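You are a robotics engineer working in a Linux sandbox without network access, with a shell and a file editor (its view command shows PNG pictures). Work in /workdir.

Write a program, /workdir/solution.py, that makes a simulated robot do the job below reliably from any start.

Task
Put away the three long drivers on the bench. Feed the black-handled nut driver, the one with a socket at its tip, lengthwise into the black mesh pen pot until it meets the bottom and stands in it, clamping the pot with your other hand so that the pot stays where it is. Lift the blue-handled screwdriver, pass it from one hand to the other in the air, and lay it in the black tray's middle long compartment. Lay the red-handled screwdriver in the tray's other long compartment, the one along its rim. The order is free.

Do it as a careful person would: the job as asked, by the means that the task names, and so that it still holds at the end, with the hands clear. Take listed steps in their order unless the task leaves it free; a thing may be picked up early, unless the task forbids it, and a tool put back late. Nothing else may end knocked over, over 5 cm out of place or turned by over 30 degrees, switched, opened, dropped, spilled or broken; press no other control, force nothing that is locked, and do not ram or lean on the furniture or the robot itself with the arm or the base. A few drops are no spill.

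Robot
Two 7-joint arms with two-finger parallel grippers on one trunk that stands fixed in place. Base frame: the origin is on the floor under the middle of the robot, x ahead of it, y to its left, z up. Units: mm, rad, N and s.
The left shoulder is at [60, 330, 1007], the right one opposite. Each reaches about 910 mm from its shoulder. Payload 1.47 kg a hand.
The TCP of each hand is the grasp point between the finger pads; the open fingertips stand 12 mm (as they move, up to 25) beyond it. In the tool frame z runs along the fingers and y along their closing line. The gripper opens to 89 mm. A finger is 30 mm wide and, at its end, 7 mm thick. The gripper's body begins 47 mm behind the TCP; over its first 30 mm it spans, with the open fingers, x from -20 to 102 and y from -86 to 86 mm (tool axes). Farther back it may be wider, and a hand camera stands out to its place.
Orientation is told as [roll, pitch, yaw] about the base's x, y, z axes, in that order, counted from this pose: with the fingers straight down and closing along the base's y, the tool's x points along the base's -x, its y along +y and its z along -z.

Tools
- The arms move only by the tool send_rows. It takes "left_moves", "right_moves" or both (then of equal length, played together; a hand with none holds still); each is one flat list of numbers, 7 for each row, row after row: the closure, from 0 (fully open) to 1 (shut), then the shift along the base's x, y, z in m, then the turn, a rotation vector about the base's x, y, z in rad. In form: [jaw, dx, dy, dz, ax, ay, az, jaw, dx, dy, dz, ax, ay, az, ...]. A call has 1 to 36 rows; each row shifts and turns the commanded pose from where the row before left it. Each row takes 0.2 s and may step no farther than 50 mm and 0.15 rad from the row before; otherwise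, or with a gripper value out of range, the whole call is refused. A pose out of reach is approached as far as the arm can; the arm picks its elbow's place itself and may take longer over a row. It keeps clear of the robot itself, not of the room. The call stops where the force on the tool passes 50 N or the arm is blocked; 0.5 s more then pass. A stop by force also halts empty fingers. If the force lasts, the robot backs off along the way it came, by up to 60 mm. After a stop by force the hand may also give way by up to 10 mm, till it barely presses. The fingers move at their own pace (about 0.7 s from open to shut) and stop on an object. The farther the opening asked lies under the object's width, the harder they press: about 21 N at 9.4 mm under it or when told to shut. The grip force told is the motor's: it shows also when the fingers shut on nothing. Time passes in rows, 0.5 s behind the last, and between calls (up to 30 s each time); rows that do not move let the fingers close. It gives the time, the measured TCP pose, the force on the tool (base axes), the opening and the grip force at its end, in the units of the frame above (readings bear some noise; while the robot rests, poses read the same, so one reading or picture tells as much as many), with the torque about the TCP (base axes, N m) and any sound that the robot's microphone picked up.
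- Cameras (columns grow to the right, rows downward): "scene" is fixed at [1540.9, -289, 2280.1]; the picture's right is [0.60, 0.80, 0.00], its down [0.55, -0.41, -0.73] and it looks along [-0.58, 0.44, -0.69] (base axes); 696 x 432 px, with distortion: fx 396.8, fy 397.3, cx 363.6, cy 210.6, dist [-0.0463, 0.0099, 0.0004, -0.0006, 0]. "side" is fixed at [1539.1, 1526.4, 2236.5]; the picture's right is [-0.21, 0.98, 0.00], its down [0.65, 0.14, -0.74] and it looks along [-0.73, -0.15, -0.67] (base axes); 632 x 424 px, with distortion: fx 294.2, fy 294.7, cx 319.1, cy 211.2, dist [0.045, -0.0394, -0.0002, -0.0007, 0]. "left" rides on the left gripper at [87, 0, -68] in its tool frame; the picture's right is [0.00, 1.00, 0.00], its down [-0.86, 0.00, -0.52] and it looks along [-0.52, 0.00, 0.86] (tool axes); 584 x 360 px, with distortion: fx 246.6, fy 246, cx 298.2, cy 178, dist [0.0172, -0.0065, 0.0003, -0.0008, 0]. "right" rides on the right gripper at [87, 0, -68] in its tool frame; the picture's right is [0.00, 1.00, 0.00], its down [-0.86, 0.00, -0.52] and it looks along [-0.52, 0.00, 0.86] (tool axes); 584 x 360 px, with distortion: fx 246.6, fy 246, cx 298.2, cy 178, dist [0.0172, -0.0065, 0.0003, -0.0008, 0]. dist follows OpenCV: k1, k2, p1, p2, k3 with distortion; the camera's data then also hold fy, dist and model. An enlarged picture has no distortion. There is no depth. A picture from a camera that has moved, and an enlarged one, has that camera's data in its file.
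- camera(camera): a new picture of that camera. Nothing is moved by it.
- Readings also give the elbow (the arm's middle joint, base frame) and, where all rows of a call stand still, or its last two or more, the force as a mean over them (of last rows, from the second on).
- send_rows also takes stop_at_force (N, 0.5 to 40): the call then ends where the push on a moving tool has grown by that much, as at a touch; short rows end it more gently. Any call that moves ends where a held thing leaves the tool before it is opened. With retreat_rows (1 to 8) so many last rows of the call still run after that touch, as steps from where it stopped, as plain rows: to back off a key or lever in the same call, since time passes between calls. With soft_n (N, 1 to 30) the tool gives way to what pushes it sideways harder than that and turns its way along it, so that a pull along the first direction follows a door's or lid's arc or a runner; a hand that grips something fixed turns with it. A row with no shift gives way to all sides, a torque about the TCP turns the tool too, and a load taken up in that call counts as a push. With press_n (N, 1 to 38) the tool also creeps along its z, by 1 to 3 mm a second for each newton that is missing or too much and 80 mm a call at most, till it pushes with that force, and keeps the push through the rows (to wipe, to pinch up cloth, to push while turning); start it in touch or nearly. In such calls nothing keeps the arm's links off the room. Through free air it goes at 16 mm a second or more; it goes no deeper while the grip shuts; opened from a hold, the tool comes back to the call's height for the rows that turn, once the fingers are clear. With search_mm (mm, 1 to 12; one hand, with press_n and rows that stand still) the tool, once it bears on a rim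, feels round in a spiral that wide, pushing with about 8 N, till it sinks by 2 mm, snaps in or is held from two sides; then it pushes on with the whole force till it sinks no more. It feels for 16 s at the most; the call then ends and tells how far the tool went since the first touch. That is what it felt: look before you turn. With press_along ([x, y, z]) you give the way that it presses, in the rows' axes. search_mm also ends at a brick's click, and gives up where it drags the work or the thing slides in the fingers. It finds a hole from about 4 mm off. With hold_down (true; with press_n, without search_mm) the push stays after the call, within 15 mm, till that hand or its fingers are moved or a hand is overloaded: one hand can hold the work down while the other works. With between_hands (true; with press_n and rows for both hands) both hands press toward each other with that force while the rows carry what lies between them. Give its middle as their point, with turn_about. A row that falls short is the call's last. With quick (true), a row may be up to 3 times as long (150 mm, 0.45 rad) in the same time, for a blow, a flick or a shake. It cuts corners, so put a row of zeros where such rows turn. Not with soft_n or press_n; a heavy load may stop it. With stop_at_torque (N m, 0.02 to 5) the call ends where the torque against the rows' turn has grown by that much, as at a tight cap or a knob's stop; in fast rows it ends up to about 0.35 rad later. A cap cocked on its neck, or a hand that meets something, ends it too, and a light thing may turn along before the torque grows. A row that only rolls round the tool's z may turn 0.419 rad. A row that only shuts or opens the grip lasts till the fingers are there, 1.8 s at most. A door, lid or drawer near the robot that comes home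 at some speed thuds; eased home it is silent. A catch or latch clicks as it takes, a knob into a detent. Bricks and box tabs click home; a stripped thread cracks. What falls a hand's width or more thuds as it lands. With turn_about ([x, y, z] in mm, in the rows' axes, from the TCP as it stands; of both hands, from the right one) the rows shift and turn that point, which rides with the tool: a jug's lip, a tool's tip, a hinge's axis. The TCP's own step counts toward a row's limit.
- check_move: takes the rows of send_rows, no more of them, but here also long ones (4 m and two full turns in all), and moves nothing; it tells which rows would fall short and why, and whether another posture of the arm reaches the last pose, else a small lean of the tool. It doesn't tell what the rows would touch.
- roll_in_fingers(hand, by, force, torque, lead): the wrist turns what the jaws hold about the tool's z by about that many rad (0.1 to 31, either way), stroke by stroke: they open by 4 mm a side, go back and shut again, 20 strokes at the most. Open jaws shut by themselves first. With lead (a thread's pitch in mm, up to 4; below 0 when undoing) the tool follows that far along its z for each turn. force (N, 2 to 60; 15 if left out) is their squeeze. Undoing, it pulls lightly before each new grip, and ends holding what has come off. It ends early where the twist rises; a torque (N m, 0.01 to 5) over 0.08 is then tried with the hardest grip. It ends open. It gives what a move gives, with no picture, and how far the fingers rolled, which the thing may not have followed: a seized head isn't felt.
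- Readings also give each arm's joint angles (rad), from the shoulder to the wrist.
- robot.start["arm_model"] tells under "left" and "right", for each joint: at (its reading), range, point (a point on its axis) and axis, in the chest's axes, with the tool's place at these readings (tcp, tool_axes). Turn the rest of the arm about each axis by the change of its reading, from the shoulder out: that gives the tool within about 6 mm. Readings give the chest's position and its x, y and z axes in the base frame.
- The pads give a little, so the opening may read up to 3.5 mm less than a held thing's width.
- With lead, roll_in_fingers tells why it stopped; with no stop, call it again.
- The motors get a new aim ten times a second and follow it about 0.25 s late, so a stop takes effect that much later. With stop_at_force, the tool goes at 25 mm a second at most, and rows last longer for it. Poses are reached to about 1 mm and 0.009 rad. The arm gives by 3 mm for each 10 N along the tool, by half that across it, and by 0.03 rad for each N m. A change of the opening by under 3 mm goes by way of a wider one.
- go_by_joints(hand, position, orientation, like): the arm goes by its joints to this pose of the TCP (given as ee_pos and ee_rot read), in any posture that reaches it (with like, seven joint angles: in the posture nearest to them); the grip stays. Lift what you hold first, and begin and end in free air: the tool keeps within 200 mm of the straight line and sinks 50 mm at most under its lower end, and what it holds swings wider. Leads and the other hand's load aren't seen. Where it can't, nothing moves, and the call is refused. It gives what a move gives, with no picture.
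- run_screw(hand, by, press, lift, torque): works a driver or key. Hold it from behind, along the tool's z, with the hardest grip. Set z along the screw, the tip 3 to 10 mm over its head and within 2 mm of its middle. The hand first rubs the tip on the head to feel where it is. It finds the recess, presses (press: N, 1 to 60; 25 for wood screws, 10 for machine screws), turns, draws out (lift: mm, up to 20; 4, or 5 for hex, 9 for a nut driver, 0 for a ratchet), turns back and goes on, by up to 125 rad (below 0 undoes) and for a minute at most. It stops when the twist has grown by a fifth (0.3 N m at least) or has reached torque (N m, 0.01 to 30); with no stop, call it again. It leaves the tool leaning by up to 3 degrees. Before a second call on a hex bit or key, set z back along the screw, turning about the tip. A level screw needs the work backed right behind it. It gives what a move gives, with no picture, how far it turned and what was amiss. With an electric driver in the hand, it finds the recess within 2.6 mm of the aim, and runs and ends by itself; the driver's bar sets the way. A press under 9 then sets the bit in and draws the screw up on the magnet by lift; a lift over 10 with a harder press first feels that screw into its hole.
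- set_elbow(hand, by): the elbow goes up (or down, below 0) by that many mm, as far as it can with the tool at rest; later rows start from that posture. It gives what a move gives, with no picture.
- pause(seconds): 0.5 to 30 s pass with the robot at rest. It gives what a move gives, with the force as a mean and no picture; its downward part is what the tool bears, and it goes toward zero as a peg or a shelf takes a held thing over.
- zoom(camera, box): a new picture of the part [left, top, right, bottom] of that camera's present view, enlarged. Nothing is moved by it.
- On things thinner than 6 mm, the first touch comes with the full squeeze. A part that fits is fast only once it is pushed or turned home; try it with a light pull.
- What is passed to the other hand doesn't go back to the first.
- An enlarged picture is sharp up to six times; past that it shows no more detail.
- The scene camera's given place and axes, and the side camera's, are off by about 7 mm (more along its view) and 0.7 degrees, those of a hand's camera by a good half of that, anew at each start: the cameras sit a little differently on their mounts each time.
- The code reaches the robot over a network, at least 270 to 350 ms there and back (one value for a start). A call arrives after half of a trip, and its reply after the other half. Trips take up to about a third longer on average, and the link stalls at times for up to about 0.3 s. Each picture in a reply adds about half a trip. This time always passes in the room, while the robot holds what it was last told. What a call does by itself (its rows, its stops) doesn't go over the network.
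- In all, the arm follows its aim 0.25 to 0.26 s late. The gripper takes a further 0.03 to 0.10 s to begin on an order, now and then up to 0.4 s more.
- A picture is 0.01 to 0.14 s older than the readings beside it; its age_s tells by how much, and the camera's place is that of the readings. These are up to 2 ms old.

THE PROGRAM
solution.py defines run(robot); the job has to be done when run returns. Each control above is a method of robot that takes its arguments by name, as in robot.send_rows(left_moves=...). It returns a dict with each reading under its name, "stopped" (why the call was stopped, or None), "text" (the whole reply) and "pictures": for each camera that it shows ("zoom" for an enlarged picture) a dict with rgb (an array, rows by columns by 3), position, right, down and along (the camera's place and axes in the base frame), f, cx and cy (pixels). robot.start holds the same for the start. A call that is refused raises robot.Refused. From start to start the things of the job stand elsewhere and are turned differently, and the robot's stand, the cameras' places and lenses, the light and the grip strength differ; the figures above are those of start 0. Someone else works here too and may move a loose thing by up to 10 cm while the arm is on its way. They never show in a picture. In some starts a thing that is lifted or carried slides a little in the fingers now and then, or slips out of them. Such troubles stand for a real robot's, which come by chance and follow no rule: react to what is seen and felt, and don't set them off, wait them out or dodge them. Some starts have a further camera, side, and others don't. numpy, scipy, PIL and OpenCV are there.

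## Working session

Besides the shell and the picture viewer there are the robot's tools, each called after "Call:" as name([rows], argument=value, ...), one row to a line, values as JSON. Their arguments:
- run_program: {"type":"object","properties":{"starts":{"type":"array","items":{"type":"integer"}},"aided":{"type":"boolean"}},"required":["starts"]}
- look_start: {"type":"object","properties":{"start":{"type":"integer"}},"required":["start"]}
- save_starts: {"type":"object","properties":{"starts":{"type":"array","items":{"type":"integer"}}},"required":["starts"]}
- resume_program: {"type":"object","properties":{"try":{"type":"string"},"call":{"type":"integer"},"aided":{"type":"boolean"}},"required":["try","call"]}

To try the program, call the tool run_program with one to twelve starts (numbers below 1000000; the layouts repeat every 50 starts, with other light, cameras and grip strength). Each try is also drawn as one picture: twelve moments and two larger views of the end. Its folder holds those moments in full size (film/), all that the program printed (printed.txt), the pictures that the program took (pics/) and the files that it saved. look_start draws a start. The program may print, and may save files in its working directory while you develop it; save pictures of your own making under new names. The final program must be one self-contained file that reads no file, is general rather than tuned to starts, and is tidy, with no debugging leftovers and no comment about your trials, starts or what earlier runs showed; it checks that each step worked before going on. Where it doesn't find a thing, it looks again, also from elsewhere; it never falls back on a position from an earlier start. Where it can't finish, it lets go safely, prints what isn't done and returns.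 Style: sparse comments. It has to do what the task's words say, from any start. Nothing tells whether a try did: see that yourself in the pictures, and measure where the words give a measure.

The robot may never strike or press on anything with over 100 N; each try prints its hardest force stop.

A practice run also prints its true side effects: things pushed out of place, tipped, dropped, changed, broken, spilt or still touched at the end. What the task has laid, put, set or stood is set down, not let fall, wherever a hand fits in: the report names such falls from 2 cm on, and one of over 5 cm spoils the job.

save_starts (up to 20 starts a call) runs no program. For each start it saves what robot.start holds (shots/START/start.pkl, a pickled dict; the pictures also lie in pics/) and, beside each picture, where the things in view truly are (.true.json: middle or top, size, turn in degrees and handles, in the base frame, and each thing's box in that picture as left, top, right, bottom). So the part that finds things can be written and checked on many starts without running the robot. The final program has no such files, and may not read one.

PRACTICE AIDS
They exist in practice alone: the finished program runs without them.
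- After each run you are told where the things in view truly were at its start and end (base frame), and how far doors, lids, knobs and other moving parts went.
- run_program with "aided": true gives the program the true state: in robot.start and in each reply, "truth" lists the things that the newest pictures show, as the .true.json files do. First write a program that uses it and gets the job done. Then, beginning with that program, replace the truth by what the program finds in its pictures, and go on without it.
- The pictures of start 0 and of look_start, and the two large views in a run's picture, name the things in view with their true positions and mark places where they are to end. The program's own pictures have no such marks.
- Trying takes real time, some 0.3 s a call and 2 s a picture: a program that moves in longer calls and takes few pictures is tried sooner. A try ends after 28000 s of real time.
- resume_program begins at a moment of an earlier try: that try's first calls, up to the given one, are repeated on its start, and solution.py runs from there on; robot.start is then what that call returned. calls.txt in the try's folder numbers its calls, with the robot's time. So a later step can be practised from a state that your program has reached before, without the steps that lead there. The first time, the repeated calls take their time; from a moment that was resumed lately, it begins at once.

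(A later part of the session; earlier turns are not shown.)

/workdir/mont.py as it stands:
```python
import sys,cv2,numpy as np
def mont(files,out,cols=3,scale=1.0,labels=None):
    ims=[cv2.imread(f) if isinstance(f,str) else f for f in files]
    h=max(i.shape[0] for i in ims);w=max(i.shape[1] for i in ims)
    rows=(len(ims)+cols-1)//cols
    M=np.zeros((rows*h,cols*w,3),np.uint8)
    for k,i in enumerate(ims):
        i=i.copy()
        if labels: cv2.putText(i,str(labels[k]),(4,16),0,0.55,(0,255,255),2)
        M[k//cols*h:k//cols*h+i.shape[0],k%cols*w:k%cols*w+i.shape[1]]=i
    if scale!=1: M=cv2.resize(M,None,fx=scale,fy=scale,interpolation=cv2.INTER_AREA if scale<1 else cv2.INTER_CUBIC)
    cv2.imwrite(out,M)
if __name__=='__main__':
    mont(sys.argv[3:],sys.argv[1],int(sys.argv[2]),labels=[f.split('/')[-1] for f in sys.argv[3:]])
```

```bash
cd /workdir && cat src/c_arms.py src/d_space.py
```

```text
# ---------------------------------------------------------------- arms

def hand_spheres(width):
    """Spheres (x, y, z, radius) that stand for the gripper, its camera and the wrist, in the tool frame."""
    tip, half = fingertip(width), width / 2
    joint = np.array([half + 9, tip - 46])
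    knuckle = np.array([39 + 0.385 * width, -45 - 25 * (width / FULL_OPEN) ** 2.5])
    finger = ([(x, half + 3.3, tip - 3.3, 3.3) for x in (-12, -4, 4, 12)]
              + [(x, half + 6, tip - z, 6) for x in (-9, 0, 9) for z in (14, 24, 34)]
              + [(-7, *joint, 9), (7, *joint, 9), (0, *(joint + knuckle) / 2, 12), (0, *knuckle, 14),
                 (0, 36, -72, 22), (0, 14, -72, 26), (0, 20, -105, 32), (0, 12, -140, 38)])
    rest = [(0, 0, -180, 42), (0, 0, -215, 45), (88, 0, -81, 21), (62, 0, -102, 15), (-40, 0, -100, 24)]
    return np.r_[finger, np.array(finger) * [1, -1, 1, 1], rest]


def placed(spheres, p, R):
    """The spheres at one or many poses."""
    middles = spheres[:, :3] @ np.swapaxes(R, -1, -2) + p[..., None, :]
    return np.concatenate([middles, np.broadcast_to(spheres[:, 3:], middles.shape[:-1] + (1,))], -1)


def stacked(poses):
    return np.array([pose.p for pose in poses]), np.array([pose.R for pose in poses])


def pointing(z, x):
    """The tool's axes with the fingers along z and the camera on the side of x."""
    z = unit(z)
    x = across(x, z)
    return np.c_[x, np.cross(z, x), z]


class Arm:
    """Kinematics for batches of joint angles."""
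    EASY = np.array([0.0, 0.3, 0.0, 1.2, 0.0, 1.0, 0.0])
    PULL = np.array([0.12, 0.12, 0.4, 0.12, 0.12, 0.12, 0.04])
    SEEDS = np.array([[0, 0.3, 0, 1.2, 0, 1, roll] for roll in (-2, 0, 2)]
                     + [[0, 0.4, 0, 1.8, 1.5, 1.2, roll] for roll in (-2, 0, 2)])

    def __init__(self, start, hand):
        model, chest = start["arm_model"][hand], Pose(start["chest position"], np.transpose(start["chest axes"]))
        self.zero, (self.low, self.high) = np.array(model["at"]), np.transpose(model["range"])
        self.points, self.axes = chest.apply(np.array(model["point"])), unit(np.array(model["axis"]) @ chest.R.T)
        self.tcp = chest.apply(np.array(model["tcp"]))
        self.tool = Rotation.from_matrix(chest.R @ np.transpose(model["tool_axes"])).as_matrix()
        self.cross = np.array([np.cross(np.eye(3), axis) for axis in self.axes])

    def forward(self, q):
        R, shift, points, axes = np.eye(3)[None], np.zeros((len(q), 3)), [], []
        for angle, point, axis, K in zip((q - self.zero).T[..., None, None], self.points, self.axes, self.cross):
            points.append(R @ point + shift)
            R = R @ (np.eye(3) + np.sin(angle) * K + (1 - np.cos(angle)) * (K @ K))
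            axes.append(R @ axis)
            shift = points[-1] - R @ point
        return R @ self.tcp + shift, R @ self.tool, np.stack(points, 1), np.stack(axes, 1)

    def solve(self, p, R, q, rounds=36):
        """Joint angles near q for the poses, and what each posture costs (infinite if it falls short)."""
        for left in range(rounds, -1, -1):
            tcp, tool, points, axes = self.forward(q)
            error = np.c_[(p - tcp) / 300, Rotation.from_matrix(R @ tool.swapaxes(1, 2)).as_rotvec()]
            if not left:
                return q, np.where(np.abs(error).max(1) < 0.004, self.strain(q), np.inf)
            J = np.concatenate([np.cross(axes, tcp[:, None] - points) / 300, axes], 2).swapaxes(1, 2)
            drift = self.PULL * (self.EASY - q) + np.clip(q, self.low + 0.5, self.high - 0.5) - q
            drift = drift[..., None] * (left > 6)
            gains = np.linalg.solve(J @ J.swapaxes(1, 2) + 1e-3 * np.eye(6), error[..., None] - J @ drift)
            step = (J.swapaxes(1, 2) @ gains + drift)[..., 0]
            step *= 0.4 / np.maximum(np.abs(step).max(1, keepdims=True), 0.4)
            q = np.clip(q + step, self.low + 0.05, self.high - 0.05)

    def strain(self, q):
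        """Grows near a joint's stop, with the arm stretched, the wrist straight or the elbow swung out."""
        room = np.minimum(q - self.low, self.high - q)
        return (3 * (ramp(room, 0.45, 0) ** 2).sum(1) + 3 * ramp(q[:, 3], 2.2, 2.75) ** 2
                + 3 * ramp(q[:, 5], 0.5, 0) + 0.5 * q[:, 2] ** 2 + 2 * ramp(np.abs(q[:, 0]), 1.2, 2.0))

    def spheres(self, q, tool_spheres):
        """Spheres on the links from the elbow on, and those that ride on the tool."""
        tcp, tool, points, _ = self.forward(q)
        elbow, wrist = points[:, 3:4], points[:, 5:6]
        links = elbow + np.linspace(0, 1, 7)[:, None] * (wrist - elbow)
        radii = np.broadcast_to(np.linspace(70, 55, 7)[:, None], (len(q), 7, 1))
        return np.concatenate([np.concatenate([links, radii], 2), placed(tool_spheres, tcp, tool)], 1)


class Rig:
    """The robot: its readings, plain moves and pictures."""

    def __init__(self, robot):
        self.robot, self.now = robot, robot.start
        self.arms = {hand: Arm(robot.start, hand) for hand in HANDS}
        self.jaw = {hand: max(0.0, 1 - self.width(hand) / FULL_OPEN) for hand in HANDS}
        self.cameras = {}

    def tool(self, hand):
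        return Pose(self.now[hand + "_ee_pos"],
                    Rotation.from_euler("xyz", self.now[hand + "_ee_rot"]).as_matrix() @ FINGERS_DOWN)

    def joints(self, hand):
        return np.array(self.now[hand + "_joint angles"])

    def width(self, hand):
        return self.now[hand + "_width"]

    def call(self, control, **arguments):
        try:
            self.now = getattr(self.robot, control)(**arguments)
        except self.robot.Refused as refusal:
            raise Failed(f"{control} was refused: {refusal}") from None
        return self.now["stopped"]

    def rows(self, hand, steps, **options):
        """Plays steps (shift in mm, turn in rad); returns why they were stopped, if they were."""
        rows = np.c_[np.full(len(steps), self.jaw[hand]), np.array(steps) / [1000, 1000, 1000, 1, 1, 1]]
        return self.call("send_rows", **{hand + "_moves": rows.ravel().tolist()}, **options)

    def way_to(self, hand, goal):
        tool = self.tool(hand)
        return np.r_[goal.p - tool.p, Rotation.from_matrix(goal.R @ tool.R.T).as_rotvec()]

    def line(self, hand, goal, step=22.0):
        """Moves straight to a pose through free air, easing in and out."""
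        way = self.way_to(hand, goal)
        count = int(np.clip(2 + 1.6 * max(np.linalg.norm(way[:3]) / step, np.linalg.norm(way[3:]) / 0.1), 2, 35))
        shares = np.r_[np.diff(-0.5 * np.cos(np.linspace(0, np.pi, count + 1))), 0]
        stopped = self.rows(hand, shares[:, None] * way)
        if stopped or np.linalg.norm(self.way_to(hand, goal)[:3]) > 8:
            raise Failed(f"the {hand} hand did not get there ({stopped})")

    def feel(self, hand, goal, force, slow=0.0):
        """Moves towards a pose, creeping over the last stretch; tells whether the hand or its load touched something."""
        way = self.way_to(hand, goal)
        length = np.linalg.norm(way[:3])
        slow, creeping = min(slow, 0.9 * length), int(np.ceil(slow / 1.5))
        quick = int(np.clip(1 + (length - slow) / 5, 1, 35 - creeping))
        shares = [(1 - slow / length) / quick] * quick + [slow / length / max(creeping, 1)] * creeping + [0]
        return bool(self.rows(hand, np.outer(shares, way), stop_at_force=force))

    def grip(self, hand, opening):
        self.jaw[hand] = float(np.clip(1 - opening / FULL_OPEN, 0, 1))
        self.rows(hand, np.zeros((4, 6)))
        return self.width(hand)

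    def swing(self, hand, q):
        tcp, tool = self.arms[hand].forward(q[None])[:2]
        orientation = Rotation.from_matrix(tool[0] @ FINGERS_DOWN).as_euler("xyz")
        stopped = self.call("go_by_joints", hand=hand, position=tcp[0].tolist(), orientation=orientation.tolist(),
                            like=q.tolist())
        if stopped:
            raise Failed(f"the {hand} arm was stopped ({stopped})")

    def view(self, hand, picture=None, calibrate=False):
        picture = picture or self.robot.camera(camera=hand)["pictures"][hand]
        if hand not in self.cameras:
            self.cameras[hand] = HandCamera(picture)
        if calibrate and self.width(hand) > FULL_OPEN - 0.6:
            self.cameras[hand].calibrate(picture)
        return View(picture, self.cameras[hand], [(self.tool(h), self.width(h)) for h in HANDS])


# ---------------------------------------------------------------- the workplace

class Workplace:
    """Knows where things are, finds them again and brings the hands past them."""
    SURE, LIKELY = 0.66, 0.42
    OVER_BENCH, PAST_THINGS = 75.0, 35.0
    LOOKOUTS = ((490, 230), (490, -230), (450, 0), (420, 500), (680, 250), (680, -150), (400, -480), (300, 150))

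    def __init__(self, robot):
        self.rig = Rig(robot)
        self.bench = BENCH_GUESS
        self.places, self.hints, self.loads = {}, {}, {}

    def holder(self, thing):
        return next((hand for hand, load in self.loads.items() if load[0] is thing), None)

    # ---- distances

    def outfit(self, hand, width=None):
        """The spheres that ride on a tool."""
        spheres = hand_spheres(self.rig.width(hand) if width is None else width)
        if hand in self.loads:
            driver, state = self.loads[hand]
            spheres = np.r_[spheres, driver.spheres(state)]
        return spheres

    def gaps(self, spheres, hand=None, without=()):
        """For each set of spheres, its distance from the things and, for a hand, from the other arm."""
        points, radius = spheres[..., :3].reshape(-1, 3), spheres[..., 3]
        nearest, balls = np.full(len(points), 1e3), []
        for thing, state in self.places.items():
            if thing in without:
                continue
            if thing in DRIVERS:
                balls.append(thing.spheres(state))
            else:
                nearest = np.minimum(nearest, thing.distance(state, points))
        if hand:
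            other = OTHER[hand]
            balls.append(self.rig.arms[other].spheres(self.rig.joints(other)[None], self.outfit(other))[0])
        for group in balls:
            nearest = np.minimum(nearest, (cdist(points, group[:, :3]) - group[:, 3]).min(1))
        return (nearest.reshape(radius.shape) - radius).min(-1)

    def headroom(self, hand, q):
        """By how much postures keep the distances that are wanted on the way."""
        spheres = self.rig.arms[hand].spheres(q, self.outfit(hand))
        return np.minimum(self.gaps(spheres, hand) - self.PAST_THINGS,
                          (spheres[..., 2] - spheres[..., 3]).min(1) - self.bench - self.OVER_BENCH)

    # ---- postures and ways

    def postures(self, hand, poses, *further):
        """The best posture for each pose and its cost, if the arm can go on from it through the further poses."""
        arm, here = self.rig.arms[hand], self.rig.joints(hand)
        count, seeds = len(poses), len(arm.SEEDS)
        p, R = (np.repeat(a, seeds, 0) for a in stacked(poses))
        q, cost = arm.solve(p, R, np.tile(arm.SEEDS, (count, 1)))
        cost += 0.08 * np.abs(q - here).sum(1)
        best = cost.reshape(count, seeds).argmin(1) + seeds * np.arange(count)
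        first, cost = q[best], cost[best]
        q = first
        for poses in further:
            q, more = arm.solve(*stacked(poses), q, rounds=14)
            links = arm.spheres(q, np.zeros((0, 4)))
            low = (links[..., 2] - links[..., 3]).min(1) - self.bench
            cost = cost + more + np.where(np.minimum(self.gaps(links), low - 25) > 10, 0, np.inf)
        return first, cost

    def travel(self, hand, goal):
        """Takes the arm to a posture, over things if the direct way is not clear."""
        arm, start = self.rig.arms[hand], self.rig.joints(hand)
        if np.abs(goal - start).max() < 0.02:
            return
        wanted = min(0.0, self.headroom(hand, np.array([start, goal])).min()) - 6
        shares = np.linspace(0, 1, 24)[:, None]
        marks = np.array([start, (start + goal) / 2, goal])
        tcp, tool = arm.forward(marks)[:2]
        routes = [[goal]]
        for rise, side in product((70, 140, 220, 300), (0, 120)):
            raised, cost = arm.solve(tcp + [0, side * SIDE[hand], rise], tool, marks, rounds=20)
            routes += [[*raised[use], goal] for use in ([1], [0], [2], [0, 2], [0, 1, 2])
                       if np.isfinite(cost[use]).all()]
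        for route in routes:
            path = np.concatenate([a + shares * (b - a) for a, b in zip([start] + route, route)])
            if self.headroom(hand, path).min() > wanted:
                for q in route:
                    self.rig.swing(hand, q)
                return
        raise Failed(f"there is no clear way for the {hand} arm")

    def go_to_one(self, hand, poses, costs=0.0):
        q, cost = self.postures(hand, poses)
        cost = cost + costs + np.where(self.headroom(hand, q) > -10, 0, np.inf)
        if not np.isfinite(cost.min()):
            raise Failed(f"the {hand} hand can't get there")
        self.travel(hand, q[cost.argmin()])

    def park(self, hand):
        pose = Pose([380, SIDE[hand] * 520, self.bench + 300], pointing(-Z, X))
        if np.linalg.norm(self.rig.tool(hand).p - pose.p) > 20:
            self.go_to_one(hand, [pose])

    def look_at(self, hand, point, distance=430.0, sights=(-Z,)):
        """Takes a picture of a point, with the camera looking along one of the sights."""
        mount, poses, costs = HandCamera.MOUNT, [], []
        for (rank, sight), side, farther in product(enumerate(sights), range(0, 360, 45), (1.0, 1.2)):
            R = pointing(sight, turn(Z, side) @ X) @ turn(Y, 17)
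            poses.append(Pose(point - distance * farther * unit(sight) - R @ mount.p, R))
            costs.append(rank + farther + abs(np.sin(np.radians(side))))
        self.go_to_one(hand, poses, np.array(costs))
        return self.rig.view(hand, calibrate=True)

    # ---- finding things

    def floor_at(self, point):
        in_tray = TRAY in self.places and (np.abs(TRAY.pose(self.places[TRAY]).local(point)[:2]) < TRAY.HALF).all()
        return self.bench + TRAY.FLOOR * in_tray

    def fit(self, thing, state, views):
        """Refines a state and tells how well each view agrees. A driver lies flat unless it plainly does not."""
        fits = [thing.refine(state, views, thing.LOOSE, start=7.0)]
        if thing in DRIVERS:
            middle, eye = fits[0][:3], views[-1].eye
            floor = self.floor_at(middle)
            middle = eye + (middle - eye) * (floor + thing.height - eye[2]) / min(middle[2] - eye[2], -1)
            flat = thing.lying(np.r_[middle[:2], floor], across(fits[0][3:], Z))
            fits.append(thing.refine(flat, views, thing.PRIOR))
        beliefs = np.array([[thing.belief(fit, view) for view in views] for fit in fits])
        best = -1 if beliefs[-1].mean() > beliefs[0].mean() - 0.08 else 0
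        return fits[best], beliefs[best]

    def candidates(self, thing, view, near=None):
        """Where a view may show a thing, the likelier ways of resting first."""
        if thing not in DRIVERS:
            yield thing.find(view, self.bench, near)
            return
        yield thing.find(view, self.bench if near is None else self.floor_at(near[:3]), near)
        if POT in self.places and (near is None or near[2] > self.bench + 60):
            yield thing.find_standing(view, self.places[POT])
        for rise, sag in ((30, 0), (14, 14), (14, -10)):
            yield thing.find(view, self.bench + rise, near, sag)

    def identify(self, thing, views, ways=1):
        """Notes the place on which the views agree best, if they agree well enough."""
        best, score = None, 0.0
        for view in views[::-1]:
            for state, belief in islice(self.candidates(thing, view), ways):
                if belief < 0.3:
                    continue
                agreeing = [v for v in views if v is view
                            or thing.belief(thing.refine(state, [v], thing.LOOSE, start=9.0), v) > self.LIKELY]
                state, beliefs = self.fit(thing, state, agreeing)
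                total = max(beliefs.max() * 1.4, beliefs[beliefs > self.LIKELY].sum())
                if total > score:
                    best, score = state, total
                if score > 1.5:
                    break
            if score > 1.5:
                break
        if score > 1.0:
            self.places[thing] = best
        return score > 1.0

    def forget(self, thing):
        if thing in self.places:
            self.hints[thing] = self.places.pop(thing)[:2]

    def search(self, thing):
        """Looks round the bench, nearest to where it was last, until the thing is found."""
        spots, views = np.array(self.LOOKOUTS, float), []
        if thing in self.hints:
            spots = np.r_[spots, [np.clip(self.hints[thing], [350, -550], [700, 600])]]
            spots = spots[np.argsort(np.linalg.norm(spots - self.hints[thing], axis=1))]
        for spot in spots:
            hand = min(HANDS, key=lambda h: 1000 * (h in self.loads) - SIDE[h] * np.clip(spot[1], -400, 400))
            try:
                self.park(OTHER[hand])
                self.rig.grip(hand, 0 if hand in self.loads else FULL_OPEN)
                views.append(self.look_at(hand, np.r_[spot, self.bench]))
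            except Failed:
                continue
            self.refresh(views[-1])
            if self.identify(thing, views[-2:], ways=1 if len(views) < 2 else 5):
                return
        raise Failed(f"the {thing.name} was not found")

    def locate(self, *things):
        for thing in things:
            if thing not in self.places and not self.holder(thing):
                self.search(thing)

    def follow(self, thing, views, least=LIKELY):
        """Brings a thing's place up to date from the last view; tells how far off it was."""
        old = self.places[thing]
        state, (belief,) = self.fit(thing, old, views[-1:])
        for other, other_belief in self.candidates(thing, views[-1], old) if belief < self.SURE else ():
            if other_belief > belief + 0.1:
                state, (belief,) = self.fit(thing, other, views[-1:])
            if belief >= self.SURE:
                break
        if belief < least:
            raise Lost(thing)
        if len(views) > 1 and thing.apart(state, old) < 8:
            state = self.fit(thing, state, views)[0]
        self.places[thing] = state
        return thing.apart(state, old)

    def refresh(self, view, without=()):
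        """Looks after the things that this view should show; tells whether one has moved."""
        moved = False
        for thing, state in list(self.places.items()):
            if thing not in without and thing.in_view(state, view) and thing.belief(state, view) < 0.3:
                with suppress(Lost):
                    moved |= self.follow(thing, [view], self.SURE) > 8
        return moved

    def survey(self):
        start = self.rig.robot.start["pictures"]
        views = [self.rig.view(hand, start.get(hand), calibrate=True) for hand in HANDS]
        for hand, (x, y) in zip(HANDS, self.LOOKOUTS):
            with suppress(Failed):
                views.append(self.look_at(hand, np.array([x, y, self.bench])))
        for thing in (TRAY, POT, *DRIVERS):
            self.identify(thing, views)
```

```bash
cd /workdir && cat src/e_job.py src/z_dev.py dev.py
```

```text
# ---------------------------------------------------------------- the job

def seen_from(pose, state):
    return np.r_[pose.local(state[:3]), state[3:] @ pose.R]


def carried(pose, state):
    return np.r_[pose.apply(state[:3]), pose.R @ state[3:]]


def in_fingers(station, depth, flip, lean=0.0):
    """A driver's state in the tool frame when it is gripped at this station."""
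    axis = turn(Y, lean) @ X * flip
    return np.r_[depth * Z + (Driver.MIDDLE - station) * axis, axis]


def bringing(held, state, fingers):
    """The tool pose at which a held driver has this state, with the fingers pointing roughly that way."""
    R = pointing(state[3:], fingers) @ pointing(held[3:], Z).T
    return Pose(state[:3] - R @ held[:3], R)


class Job(Workplace):
    BARREL, NECK = 33.0, 89.0
    TIPS, TIP_GAP, DEPTH = fingertip(30.0), 2.5, 13.5
    LANES = {CROSS: Tray.RIM_LANE, FLAT: Tray.MIDDLE_LANE}

    def __init__(self, robot):
        super().__init__(robot)
        self.passed, self.done, self.origins, self.clamper = set(), set(), {}, None

    def choose(self, hand, works, standoffs, costs, tries=40):
        """The cheapest work pose within reach, as its index, the posture at its standoff and its cost."""
        order = np.argsort(costs)
        order = order[np.isfinite(costs[order])]
        for first in range(0, min(len(order), 4 * tries), tries):
            some = order[first:first + tries]
            q, cost = self.postures(hand, [standoffs[i] for i in some], [works[i] for i in some])
            best = (cost + costs[some]).argmin()
            if np.isfinite(cost[best]):
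                return some[best], q[best], cost[best] + costs[some[best]]
        return None, None, np.inf

    def tightness(self, poses, spheres, without=(), hand=None, room=8.0):
        """A cost for coming close to things at these poses or just short of them."""
        p, R = stacked(poses)
        gap = np.min([self.gaps(placed(spheres, p - back * R[:, :, 2], R), hand, without) for back in (0, 15, 45)], 0)
        return np.where(gap > 0.5, 6 * ramp(gap, room, 0) ** 2, np.inf)

    # ---- holding a driver

    def still_held(self, hand):
        if self.rig.width(hand) < 3:
            driver = self.loads.pop(hand)[0]
            self.hints[driver] = self.rig.tool(hand).p[:2]
            raise Failed(f"the {driver.name} has slipped out of the {hand} hand")

    def check_load(self, hand, views):
        """Measures how the driver sits in the fingers; tells by how much its tip or handle has shifted."""
        self.still_held(hand)
        (driver, held), tool = self.loads[hand], self.rig.tool(hand)
        pivot = 10 * Z
        guesses = np.array([carried(tool, np.r_[pivot + R @ (held[:3] - pivot) + [x, 0, z], R @ held[3:]])
                            for R in (turn(Y, lean) for lean in range(-40, 41, 5))
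                            for x in range(-32, 33, 4) for z in range(-8, 13, 4)])
        prior = np.diag([0.02, 2, 0.2, 1, 40, 5]) @ np.kron(np.eye(2), tool.R.T)
        around = carried(tool, held * [1, 0, 1, 1, 0, 1])
        state, belief = driver.best_fit(guesses, views[0], prior, 2.5, keep=3, around=around)
        if belief < 0.25:
            return 0.0
        if len(views) > 1:
            state = driver.refine(state, views, prior, around)
        self.loads[hand] = driver, seen_from(tool, state)
        ends = [0, driver.length]
        return np.linalg.norm(driver.point(self.loads[hand][1], ends) - driver.point(held, ends), axis=1).max()

    def let_go(self, hand, away):
        driver, held = self.loads[hand]
        self.places[driver] = carried(self.rig.tool(hand), held)
        self.rig.grip(hand, self.rig.width(hand) + 9)
        del self.loads[hand]
        self.rig.line(hand, self.rig.tool(hand).back(away))

    # ---- picking

    def grasp(self, driver, way):
        """The tool pose for a way of gripping, and by how much the surface below keeps it from the full depth."""
        (station, flip, lean, roll, opening), state = way, self.places[driver]
        pose = bringing(in_fingers(station, self.DEPTH, flip, lean), state, turn(state[3:], roll) @ -Z)
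        lowest = pose.p[2] + self.TIPS * pose.R[2, 2] - np.abs(pose.R[2, :2]) @ [15, opening / 2 + 6.5]
        short = max(0.0, self.floor_at(pose.p) + self.TIP_GAP - lowest) / -pose.R[2, 2]
        return pose.back(short), short

    def plan_pick(self, driver, hands, stations):
        ways, poses, costs = [], [], []
        for (rank, station), spare in product(enumerate(stations), (16, 8)):
            opening, group = 2 * driver.radius(station) + spare, []
            for flip, lean, roll in product((1, -1), (0, 12, -12, 24, -24), (0, 7, -7, 14, -14)):
                pose, short = self.grasp(driver, (station, flip, lean, roll, opening))
                if short < 6.5:
                    ways.append((station, flip, lean, roll, opening))
                    blind = (flip > 0) == (station > driver.MIDDLE)
                    group.append((pose, rank + abs(lean) / 20 + abs(roll) / 12 + 0.8 * blind + 0.7 * (spare < 10)))
            poses += [pose for pose, _ in group]
            costs += list([cost for _, cost in group]
                          + self.tightness([pose for pose, _ in group], hand_spheres(opening), [driver]))
        plans = [(hand, *self.choose(hand, poses, [pose.back(130) for pose in poses], np.array(costs) + extra))
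                 for hand, extra in hands.items()]
        hand, index, q, _ = min(plans, key=lambda plan: plan[3])
        if index is None:
            raise Failed(f"the {driver.name} can't be gripped where it lies")
        return hand, ways[index], q

    def pick(self, driver, hands, stations):
        """Lifts a driver with one of the hands, each given with a cost."""
        for _ in range(4):
            hand, way, q = self.plan_pick(driver, hands, stations)
            self.park(OTHER[hand])
            self.travel(hand, q)
            self.rig.grip(hand, way[-1])
            views = [self.rig.view(hand)]
            if max(self.follow(driver, views), 99 * self.refresh(views[-1], [driver])) > 10:
                continue
            self.rig.line(hand, self.grasp(driver, way)[0].back(50))
            views.append(self.rig.view(hand))
            if self.follow(driver, views) < 8 and not self.refresh(views[-1], [driver]):
                break
            self.rig.line(hand, self.rig.tool(hand).back(80))
        else:
            raise Failed(f"the {driver.name} does not lie still")
        pose = self.grasp(driver, way)[0]
        if self.rig.feel(hand, pose, 4, slow=6):
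            if np.linalg.norm(self.rig.tool(hand).p - pose.p) > 6:
                raise Failed(f"the fingers met something over the {driver.name}")
            self.rig.line(hand, self.rig.tool(hand).back(self.TIP_GAP))
        if abs(self.rig.grip(hand, 0) - 2 * driver.radius(way[0])) > 7:
            self.rig.grip(hand, way[-1])
            raise Lost(driver)
        self.origins.setdefault(driver, self.places[driver])
        self.loads[hand] = driver, seen_from(self.rig.tool(hand), self.places.pop(driver))
        self.rig.line(hand, self.rig.tool(hand).shifted(130 * Z))
        self.check_load(hand, [self.rig.view(hand)])

    # ---- passing

    def taking(self, giver, flip=None):
        """How the other hand can grip the free part of the handle: its pose in the giver's tool frame."""
        driver, held = self.loads[giver]
        mine, options = self.outfit(giver)[:-len(driver.spheres(held))], []
        for station in np.arange(19.0, 96.0, 2.0):
            way = flip or (1 if station < driver.MIDDLE else -1)
            pose = bringing(in_fingers(station, self.DEPTH + 1, way), held, -Z)
            theirs = placed(hand_spheres(34), pose.p, pose.R)
            gap = (cdist(mine[:, :3], theirs[:, :3]) - mine[:, 3:] - theirs[:, 3]).min()
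            off = min(abs(station - self.BARREL), abs(station - self.NECK))
            options.append((off + 4 * max(0, 12 - gap), pose))
        return min(options, key=lambda option: option[0])[1]

    def plan_pass(self, giver):
        taker, held, take = OTHER[giver], self.loads[giver][1], self.taking(giver)
        gives, costs = [], []
        for x, y, z, swing, roll in product((400, 470, 540), range(-100, 251, 70), (170, 220), (-25, 0, 25),
                                            range(0, 360, 90)):
            fingers = turn(Z, swing) @ Y * -SIDE[giver]
            gives.append(bringing(held, np.r_[x, y, self.bench + z, turn(fingers, roll) @ Z], fingers))
            costs.append(z / 100 + abs(swing) / 80 + abs(x - 470) / 200 + abs(y - 80) / 300 + 0.5 * (roll % 180 == 0))
        takes = [Pose(give.apply(take.p), give.R @ take.R) for give in gives]
        for hand, poses in ((giver, gives), (taker, takes)):
            costs = costs + self.tightness(poses, self.outfit(hand, 60), room=50)
        some = np.argsort(costs)[:120]
        gives, takes = ([poses[i] for i in some] for poses in (gives, takes))
        q_give, cost_give = self.postures(giver, gives, [pose.back(110) for pose in gives])
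        q_take, cost_take = self.postures(taker, [pose.back(120) for pose in takes], takes)
        total = costs[some] + cost_give + cost_take
        if not np.isfinite(total.min()):
            raise Failed("the hands can't meet")
        return q_give[total.argmin()], q_take[total.argmin()]

    def hand_over(self, giver):
        taker, driver = OTHER[giver], self.loads[giver][0]
        self.rig.grip(taker, 60)
        for hand, q in zip((giver, taker), self.plan_pass(giver)):
            self.travel(hand, q)
            self.still_held(giver)
        for back in (50, 50, 50):
            shifted = self.check_load(giver, [self.rig.view(giver), self.rig.view(taker)])
            tool = self.rig.tool(giver)
            flip = np.sign(self.rig.tool(taker).R[:, 0] @ tool.R @ self.loads[giver][1][3:])
            take = self.taking(giver, flip)
            pose = Pose(tool.apply(take.p), tool.R @ take.R)
            if np.linalg.norm(self.rig.tool(taker).p - pose.back(back).p) < 6:
                break
            self.rig.line(taker, pose.back(back))
        touched = self.rig.feel(taker, pose, 4)
        if touched or not 18 < self.rig.grip(taker, 0) < 37:
            self.rig.grip(taker, 60)
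            self.rig.line(taker, pose.back(120))
            raise Failed(f"the {taker} hand did not get hold of the {driver.name}")
        state = carried(self.rig.tool(giver), self.loads.pop(giver)[1])
        self.loads[taker] = driver, seen_from(self.rig.tool(taker), state)
        self.rig.grip(giver, 60)
        self.rig.line(giver, self.rig.tool(giver).back(110))
        self.still_held(taker)
        self.passed.add(driver)
        self.park(giver)
        self.check_load(taker, [self.rig.view(taker)])

    # ---- laying in the tray

    def laying(self, hand, way):
        (driver, held), (flip, along, aside, roll) = self.loads[hand], way
        foot = np.array([along + flip * (driver.MIDDLE - driver.length / 2), self.LANES[driver] + aside, TRAY.FLOOR])
        state = carried(TRAY.pose(self.places[TRAY]), driver.lying(foot, flip * X))
        return bringing(held, state, turn(state[3:], roll) @ -Z)

    def plan_lay(self, hand, flips=(1, -1)):
        ways = list(product(flips, (0, 9, -9, 18, -18), (0, 2, -2), (0, 4, -4, 8, -8)))
        poses = [self.laying(hand, way) for way in ways]
        costs = np.abs(ways) @ [0, 0.03, 0.1, 0.1] + self.tightness(poses, self.outfit(hand, self.rig.width(hand) + 9))
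        index, q, _ = self.choose(hand, poses, [pose.shifted(130 * Z) for pose in poses], costs)
        if index is None:
            raise Failed("there is no room for the hand in the tray")
        return ways[index], q

    def lay(self, hand):
        driver = self.loads[hand][0]
        self.park(OTHER[hand])
        for _ in range(4):
            way, q = self.plan_lay(hand)
            self.travel(hand, q)
            view = self.rig.view(hand)
            if max(self.check_load(hand, [view]), self.follow(TRAY, [view])) > 25:
                continue
            way = self.plan_lay(hand, way[:1])[0]
            self.rig.line(hand, self.laying(hand, way).shifted(50 * Z))
            view = self.rig.view(hand)
            if max(self.check_load(hand, [view]), self.follow(TRAY, [view])) < 12:
                break
            self.rig.line(hand, self.rig.tool(hand).shifted(80 * Z))
        pose = self.laying(hand, way)
        self.rig.line(hand, pose.shifted(45 * Z))
        touched = self.rig.feel(hand, pose.shifted(-14 * Z), 3, slow=22)
        self.still_held(hand)
        if not touched or self.rig.tool(hand).p[2] - pose.p[2] > 11:
            raise Failed(f"the {driver.name} did not come to rest on the tray's floor")
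        self.let_go(hand, 130)
        self.rig.grip(hand, FULL_OPEN)
        self.follow(driver, [self.rig.view(hand)], 0.3)
        if not self.in_lane(driver):
            raise Failed(f"the {driver.name} does not lie in its compartment")

    def in_lane(self, driver):
        if driver not in self.places or TRAY not in self.places:
            return False
        ends = TRAY.pose(self.places[TRAY]).local(driver.point(self.places[driver], [0, driver.MIDDLE, driver.length]))
        return bool((np.abs(ends - [0, self.LANES[driver], 18]) < [146, 34, 17]).all())

    def stow(self, driver):
        self.locate(TRAY, driver)
        near = "left" if self.places[TRAY][1] > 0 else "right"
        to_pass = driver is FLAT and driver not in self.passed
        if not self.holder(driver):
            self.pick(driver, {OTHER[near]: 0} if to_pass else {near: 0, OTHER[near]: 20 if driver is FLAT else 4},
                      (self.NECK, self.BARREL))
        if self.holder(driver) != near:
            self.hand_over(OTHER[near])
        self.lay(near)

    # ---- the pen pot

    def clamping(self, way):
        swing, pitch = way
        fingers = heading(np.radians(swing)) * np.cos(np.radians(pitch)) - Z * np.sin(np.radians(pitch))
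        return Pose(self.places[POT] + 82 * Z - 5 * fingers, pointing(fingers, Z))

    def clamp(self, hand):
        self.rig.grip(hand, FULL_OPEN)
        for _ in range(4):
            ways = [(-SIDE[hand] * swing, pitch) for swing in range(15, 136, 15) for pitch in (15, 20, 25)]
            poses = [self.clamping(way) for way in ways]
            costs = (np.abs(np.abs(ways) - [75, 15]) @ [0.015, 0.06]
                     + self.tightness(poses, self.outfit(hand), [POT], hand, room=20))
            index, q, _ = self.choose(hand, poses, [pose.back(120).shifted(50 * Z) for pose in poses], costs)
            if index is None:
                raise Failed("the pen pot can't be clamped where it stands")
            self.travel(hand, q)
            views = [self.rig.view(hand)]
            if self.follow(POT, views) > 12:
                continue
            self.rig.line(hand, self.clamping(ways[index]).back(65))
            views.append(self.rig.view(hand))
            if self.follow(POT, views) < 8:
                break
            self.rig.line(hand, self.rig.tool(hand).back(55).shifted(50 * Z))
        else:
            raise Failed("the pen pot does not stand still")
        self.clamper = hand
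        touched = self.rig.feel(hand, self.clamping(ways[index]), 4)
        if touched or abs(self.rig.grip(hand, 60) - 2 * POT.RADIUS) > 6:
            raise Failed("the fingers did not close on the pen pot")

    def feeding(self, hand, swing, offset=10.0):
        """The tool pose at which the nut driver stands upright on the pot's bottom, a little towards the hand."""
        fingers = heading(np.radians(swing))
        middle = self.places[POT] - offset * fingers + (POT.FLOOR + NUT.length - NUT.MIDDLE) * Z
        return bringing(self.loads[hand][1], np.r_[middle, -Z], fingers)

    def feed(self, hand):
        swings = np.arange(0, 181, 10) * -SIDE[hand]
        poses = [self.feeding(hand, swing) for swing in swings]
        costs = np.abs(np.abs(swings) - 80) / 60 + self.tightness(poses, self.outfit(hand), [POT], hand, room=25)
        index, q, _ = self.choose(hand, poses, [pose.shifted((POT.HEIGHT + 45) * Z) for pose in poses], costs)
        if index is None:
            raise Failed("the nut driver can't be brought over the pen pot")
        swing = swings[index]
        self.travel(hand, q)
        for _ in range(2):
            self.check_load(hand, [self.rig.view(hand)])
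            self.rig.line(hand, self.feeding(hand, swing).shifted((POT.HEIGHT + 15) * Z))
        self.rig.view(OTHER[hand])
        pose = self.feeding(hand, swing)
        touched = self.rig.feel(hand, pose.shifted(-10 * Z), 3, slow=17)
        self.still_held(hand)
        if not touched or self.rig.tool(hand).p[2] - pose.p[2] > 15:
            raise Failed("the nut driver did not meet the bottom of the pen pot")
        self.rig.view(OTHER[hand])
        fingers, tool = heading(np.radians(swing)), self.rig.tool(hand)
        edge = NUT.point(carried(tool, self.loads[hand][1]), NUT.length) - 7 * fingers
        self.rig.rows(hand, [np.r_[0, 0, 0, np.cross(fingers, Z) * np.radians(1.0)]] * 12 + [np.zeros(6)],
                      turn_about=(edge - tool.p).tolist(), stop_at_force=4)
        self.rig.view(OTHER[hand])
        self.places[NUT] = carried(self.rig.tool(hand), self.loads.pop(hand)[1])
        self.rig.grip(hand, 70)
        self.rig.view(OTHER[hand])
        self.rig.line(hand, self.rig.tool(hand).shifted(-120 * fingers + 30 * Z))
        self.rig.view(hand)

    def unclamp(self):
        hand, self.clamper = self.clamper, None
        self.rig.grip(hand, FULL_OPEN)
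        self.rig.line(hand, self.rig.tool(hand).back(100))

    def in_pot(self):
        if NUT not in self.places or POT not in self.places:
            return False
        tip = NUT.point(self.places[NUT], NUT.length) - self.places[POT]
        return bool(np.hypot(*tip[:2]) < POT.INNER + 15 and tip[2] < 22 and self.places[NUT][5] < -0.7)

    def stand(self):
        self.locate(POT, NUT)
        if not self.holder(NUT):
            self.pick(NUT, {"left": 0, "right": 6}, (self.BARREL,))
        hand = self.holder(NUT)
        self.clamp(OTHER[hand])
        self.feed(hand)
        self.unclamp()
        self.park(hand)
        sights = [turn(Z, swing) @ [0, 0.7 * SIDE[hand], -1] for swing in (0, 30, -30)]
        view = self.look_at(OTHER[hand], self.places[POT] + 130 * Z, 280, sights)
        self.follow(POT, [view])
        self.follow(NUT, [view], 0.3)
        if not self.in_pot():
            raise Failed("the nut driver does not stand in the pen pot")

    # ---- when something goes wrong

    def withdraw(self):
        """Brings both hands out from between the things."""
        for hand in list(self.loads):
            with suppress(Failed):
                self.still_held(hand)
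        for hand in sorted(HANDS, key=lambda h: (h in self.loads) + 2 * (h == self.clamper)):
            short = -self.headroom(hand, self.rig.joints(hand)[None])[0]
            with suppress(Failed):
                if hand == self.clamper:
                    self.unclamp()
                elif hand in self.loads and short > 5:
                    self.rig.line(hand, self.rig.tool(hand).shifted(140 * Z))
                elif short > 5:
                    self.rig.line(hand, self.rig.tool(hand).back(90).shifted(20 * Z))

    def put_back(self, hand):
        """Lays a held driver where it was first picked up."""
        driver, held = self.loads[hand]
        origin = self.origins[driver]
        pose = bringing(held, origin, -Z)
        if pose.R[2, 2] > -0.8:
            pose = Pose(origin[:3], pointing(-Z, origin[3:]))
        spheres = placed(self.outfit(hand), pose.p, pose.R)
        pose = pose.shifted((self.bench - (spheres[:, 2] - spheres[:, 3]).min()) * Z)
        self.park(OTHER[hand])
        self.go_to_one(hand, [pose.shifted(110 * Z)])
        self.rig.feel(hand, pose.shifted(-15 * Z), 3, slow=24)
        self.let_go(hand, 130)

    def put_away(self, driver):
        for attempt in range(6):
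            try:
                if attempt >= 3 and self.holder(driver):
                    self.put_back(self.holder(driver))
                self.stand() if driver is NUT else self.stow(driver)
                self.done.add(driver)
                return
            except Failed as failure:
                print(f"Trying again: {failure}.")
                self.withdraw()
                if isinstance(failure, Lost):
                    self.forget(failure.thing)
        if self.holder(driver):
            with suppress(Failed):
                self.put_back(self.holder(driver))

    def run(self):
        self.survey()
        for driver in (CROSS, FLAT, NUT):
            self.put_away(driver)
        for hand in HANDS:
            with suppress(Failed):
                self.park(hand)
        for driver in DRIVERS:
            if driver not in self.done:
                print(f"Not done: the {driver.name} is not put away.")


def run(robot):
    Job(robot).run()


# ---- DEV ONLY
import pickle as _pk, time as _t, traceback as _tb, functools as _ft
_LOG, _TXT = [], []
def _say(*a):
    _TXT.append(' '.join(str(x) for x in a))
np.set_printoptions(precision=2, suppress=True, linewidth=200)
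class _Spy:
    def __init__(s, robot):
        s.robot, s.start, s.Refused, s.n = robot, robot.start, robot.Refused, 0
        _LOG.append(('start', {}, robot.start, None))
    def __getattr__(s, name):
        def call(**k):
            try: r = getattr(s.robot, name)(**k)
            except s.robot.Refused as e:
                _say('   REFUSED', name, e); raise
            s.n += 1
            j = _JOB[0]
            _LOG.append((name, k, r, dict(loads={h: (d.name, x.copy()) for h, (d, x) in j.loads.items()}, places={t.name: x.copy() for t, x in j.places.items()}, where=list(_STACK), offs={h: c.offset.copy() for h, c in j.rig.cameras.items()})))
            if name == 'camera': _say(f'  {s.n} camera', k['camera'])
            else:
                h = k.get('hand') or ('left' if 'left_moves' in k else 'right')
                _say(f"  {s.n} {name[:4]} {h} t{r['time']:.0f}", np.round(r[h + '_ee_pos'], 1), 'w', r['left_width'], r['right_width'], 'F', r[h + '_contact_force'], 'g', r[h + '_grip_force'], 'q', np.round(r[h + '_joint angles'], 1), (r['stopped'] or '')[:90])
            return r
        return call
_JOB, _STACK = [None], []
def _short(x):
    if isinstance(x, Thing): return x.name
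    if isinstance(x, (list, tuple)): return '[' + ','.join(_short(y) for y in x[:6]) + ']'
    if isinstance(x, (View, Pose)): return type(x).__name__
    if isinstance(x, float): return f'{x:.2f}'
    return str(x)
def _trace(cls, name, enter=False):
    f = getattr(cls, name, None)
    if f is None: return
    @_ft.wraps(f)
    def g(self, *a, **k):
        tag = name + '(' + ','.join(_short(x) for x in a) + ')'
        if enter: _say('>', tag)
        _STACK.append(name); t0 = _t.process_time()
        try: r = f(self, *a, **k)
        except Failed as e:
            _say('!', tag, repr(e)); raise
        finally: _STACK.pop()
        extra = ''
        if name == 'check_load' and a[0] in self.loads: extra = self.loads[a[0]][1]
        if name in ('follow', 'identify'): extra = self.places.get(a[0])
        if not enter: _say('=', tag, '->', _short(r), extra, f'cpu{_t.process_time() - t0:.1f}')
        return r
    setattr(cls, name, g)
for _n in 'survey search stow pick hand_over lay stand clamp feed withdraw put_back inspect'.split(): _trace(Job, _n, True)
for _n in 'identify refresh follow check_load plan_pick plan_lay in_lane in_pot'.split(): _trace(Job, _n)
def run(robot):
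    spy = _Spy(robot)
    job = _JOB[0] = Job(spy)
    try: job.run()
    except Exception as e:
        _say(_tb.format_exc()); print('EXC', repr(e)[:200])
    finally:
        open('trace.txt', 'w').write('\n'.join(_TXT) + '\n')
        _pk.dump(_LOG, open('log.pkl', 'wb'))
import glob,json,pickle,time,sys
src=''.join(open(f).read() for f in sorted(glob.glob('/workdir/src/[a-y]_*.py')))
exec(compile(src,'sol','exec'),globals())
np.set_printoptions(precision=2,suppress=True,linewidth=170)
from mont import mont
def tool(st,h): return Pose(st[h+'_ee_pos'],Rotation.from_euler('xyz',st[h+'_ee_rot']).as_matrix()@FINGERS_DOWN)
def grippers(st): return [(tool(st,h),st[h+'_width']) for h in HANDS]
NAMES={'nut driver':NUT,'flat screwdriver':FLAT,'cross screwdriver':CROSS,'pen pot':POT,'tool tray':TRAY}
def truth_of(lst):
    T={}
    for t in lst:
        th=NAMES.get(t['name'])
        if th is None: continue
        if 'top' in t:
            if t['size'][1]>60 and TRAY not in T: T[TRAY]=np.array([t['top'][0],t['top'][1]-4,750,np.radians(t['yaw'])])
            continue
        c=np.array(t['centre'],float); a=heading(np.radians(float(t['yaw'])))
        if th is POT: T[th]=c-49*Z
        elif th is TRAY: T[th]=np.r_[c[:2],750,np.radians(t['yaw'])]
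        else: T[th]=np.r_[c+a*(52-t['size'][0]/2),a]
    return T
def truth(s):
    return truth_of([t for f in glob.glob(f'/workdir/shots/{s}/pics/*.true.json') for t in json.load(open(f))['things']])
def draw(view,fits,k=1):
    im=cv2.resize(np.clip(view.rgb,0,255).astype(np.uint8)[...,::-1],None,fx=k,fy=k,interpolation=cv2.INTER_CUBIC)
    cs,_=cv2.findContours((view.clear<.5).astype(np.uint8),cv2.RETR_LIST,cv2.CHAIN_APPROX_SIMPLE)
    cv2.drawContours(im,[(c*k).astype(np.int32) for c in cs],-1,(255,0,255),1)
    for th,st in fits:
        if st is None: continue
        uv,n,f,w,seen=th.measure(st,view,3)
        for p,ff,ww,s in zip(uv,f,w,seen):
            if s: cv2.circle(im,tuple(((p+.5)*k).astype(int)),1,(0,255,0) if ww>.3 and abs(ff)<1.5 else (0,0,255),-1)
        if isinstance(th,Driver):
            p=view.project(th.point(st,np.linspace(104,th.length,12)))
            for q in p: cv2.circle(im,tuple(((np.clip(q,-99,2000)+.5)*k).astype(int)),1,(0,200,255),-1)
    return im
def load(run):
    """list of dict(n,hand,view,truth,info,st) for each picture"""
    L=pickle.load(open(glob.glob(f'/workdir/runs/{run}*/log.pkl')[0],'rb')); st=L[0][2]; out=[]
    cams={h:HandCamera(st['pictures'][h]) for h in HANDS}
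    offs=[e[3]['offs'] for e in L if e[3]][-1]
    for h in HANDS: cams[h].offset=offs[h]
    for n,(name,k,r,info) in enumerate(L):
        if name in('camera','start'):
            for h in HANDS:
                if h in r['pictures']:
                    out.append(dict(n=n,hand=h,view=View(r['pictures'][h],cams[h],grippers(st)),raw=r.get('truth',[]),truth=truth_of(r.get('truth',[])),info=info or {},st=st,next=L[n+1][3] if n+1<len(L) else info))
        else: st=r
    return out
def rectify(view,state,span=(-15,240),half=30,k=4):
    """picture resampled on the plane through the axis facing the camera"""
    s=np.arange(span[0],span[1],1/k); t=np.arange(-half,half,1/k)
    a=state[3:]; side=np.cross(a,across(view.eye-state[:3],a))
    P=state[:3]+(s[None,:,None]-52)*a+t[:,None,None]*side
    return np.clip(sample(view.rgb,view.project(P)),0,255).astype(np.uint8)[...,::-1].copy()
TH={t.name:t for t in (*DRIVERS,POT,TRAY)}
def job_at(run,n):
    L=pickle.load(open(glob.glob(f'/workdir/runs/{run}*/log.pkl')[0],'rb'))
    class R: start=L[0][2]; Refused=KeyError
    j=Job(R); j.rig.now=[e[2] for e in L[:n+1] if e[0]!='camera'][-1]; info=L[min(n+1,len(L)-1)][3]
    j.places={TH[k]:x for k,x in info['places'].items()}; j.loads={h:(TH[d],x) for h,(d,x) in info['loads'].items()}
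    return j
```

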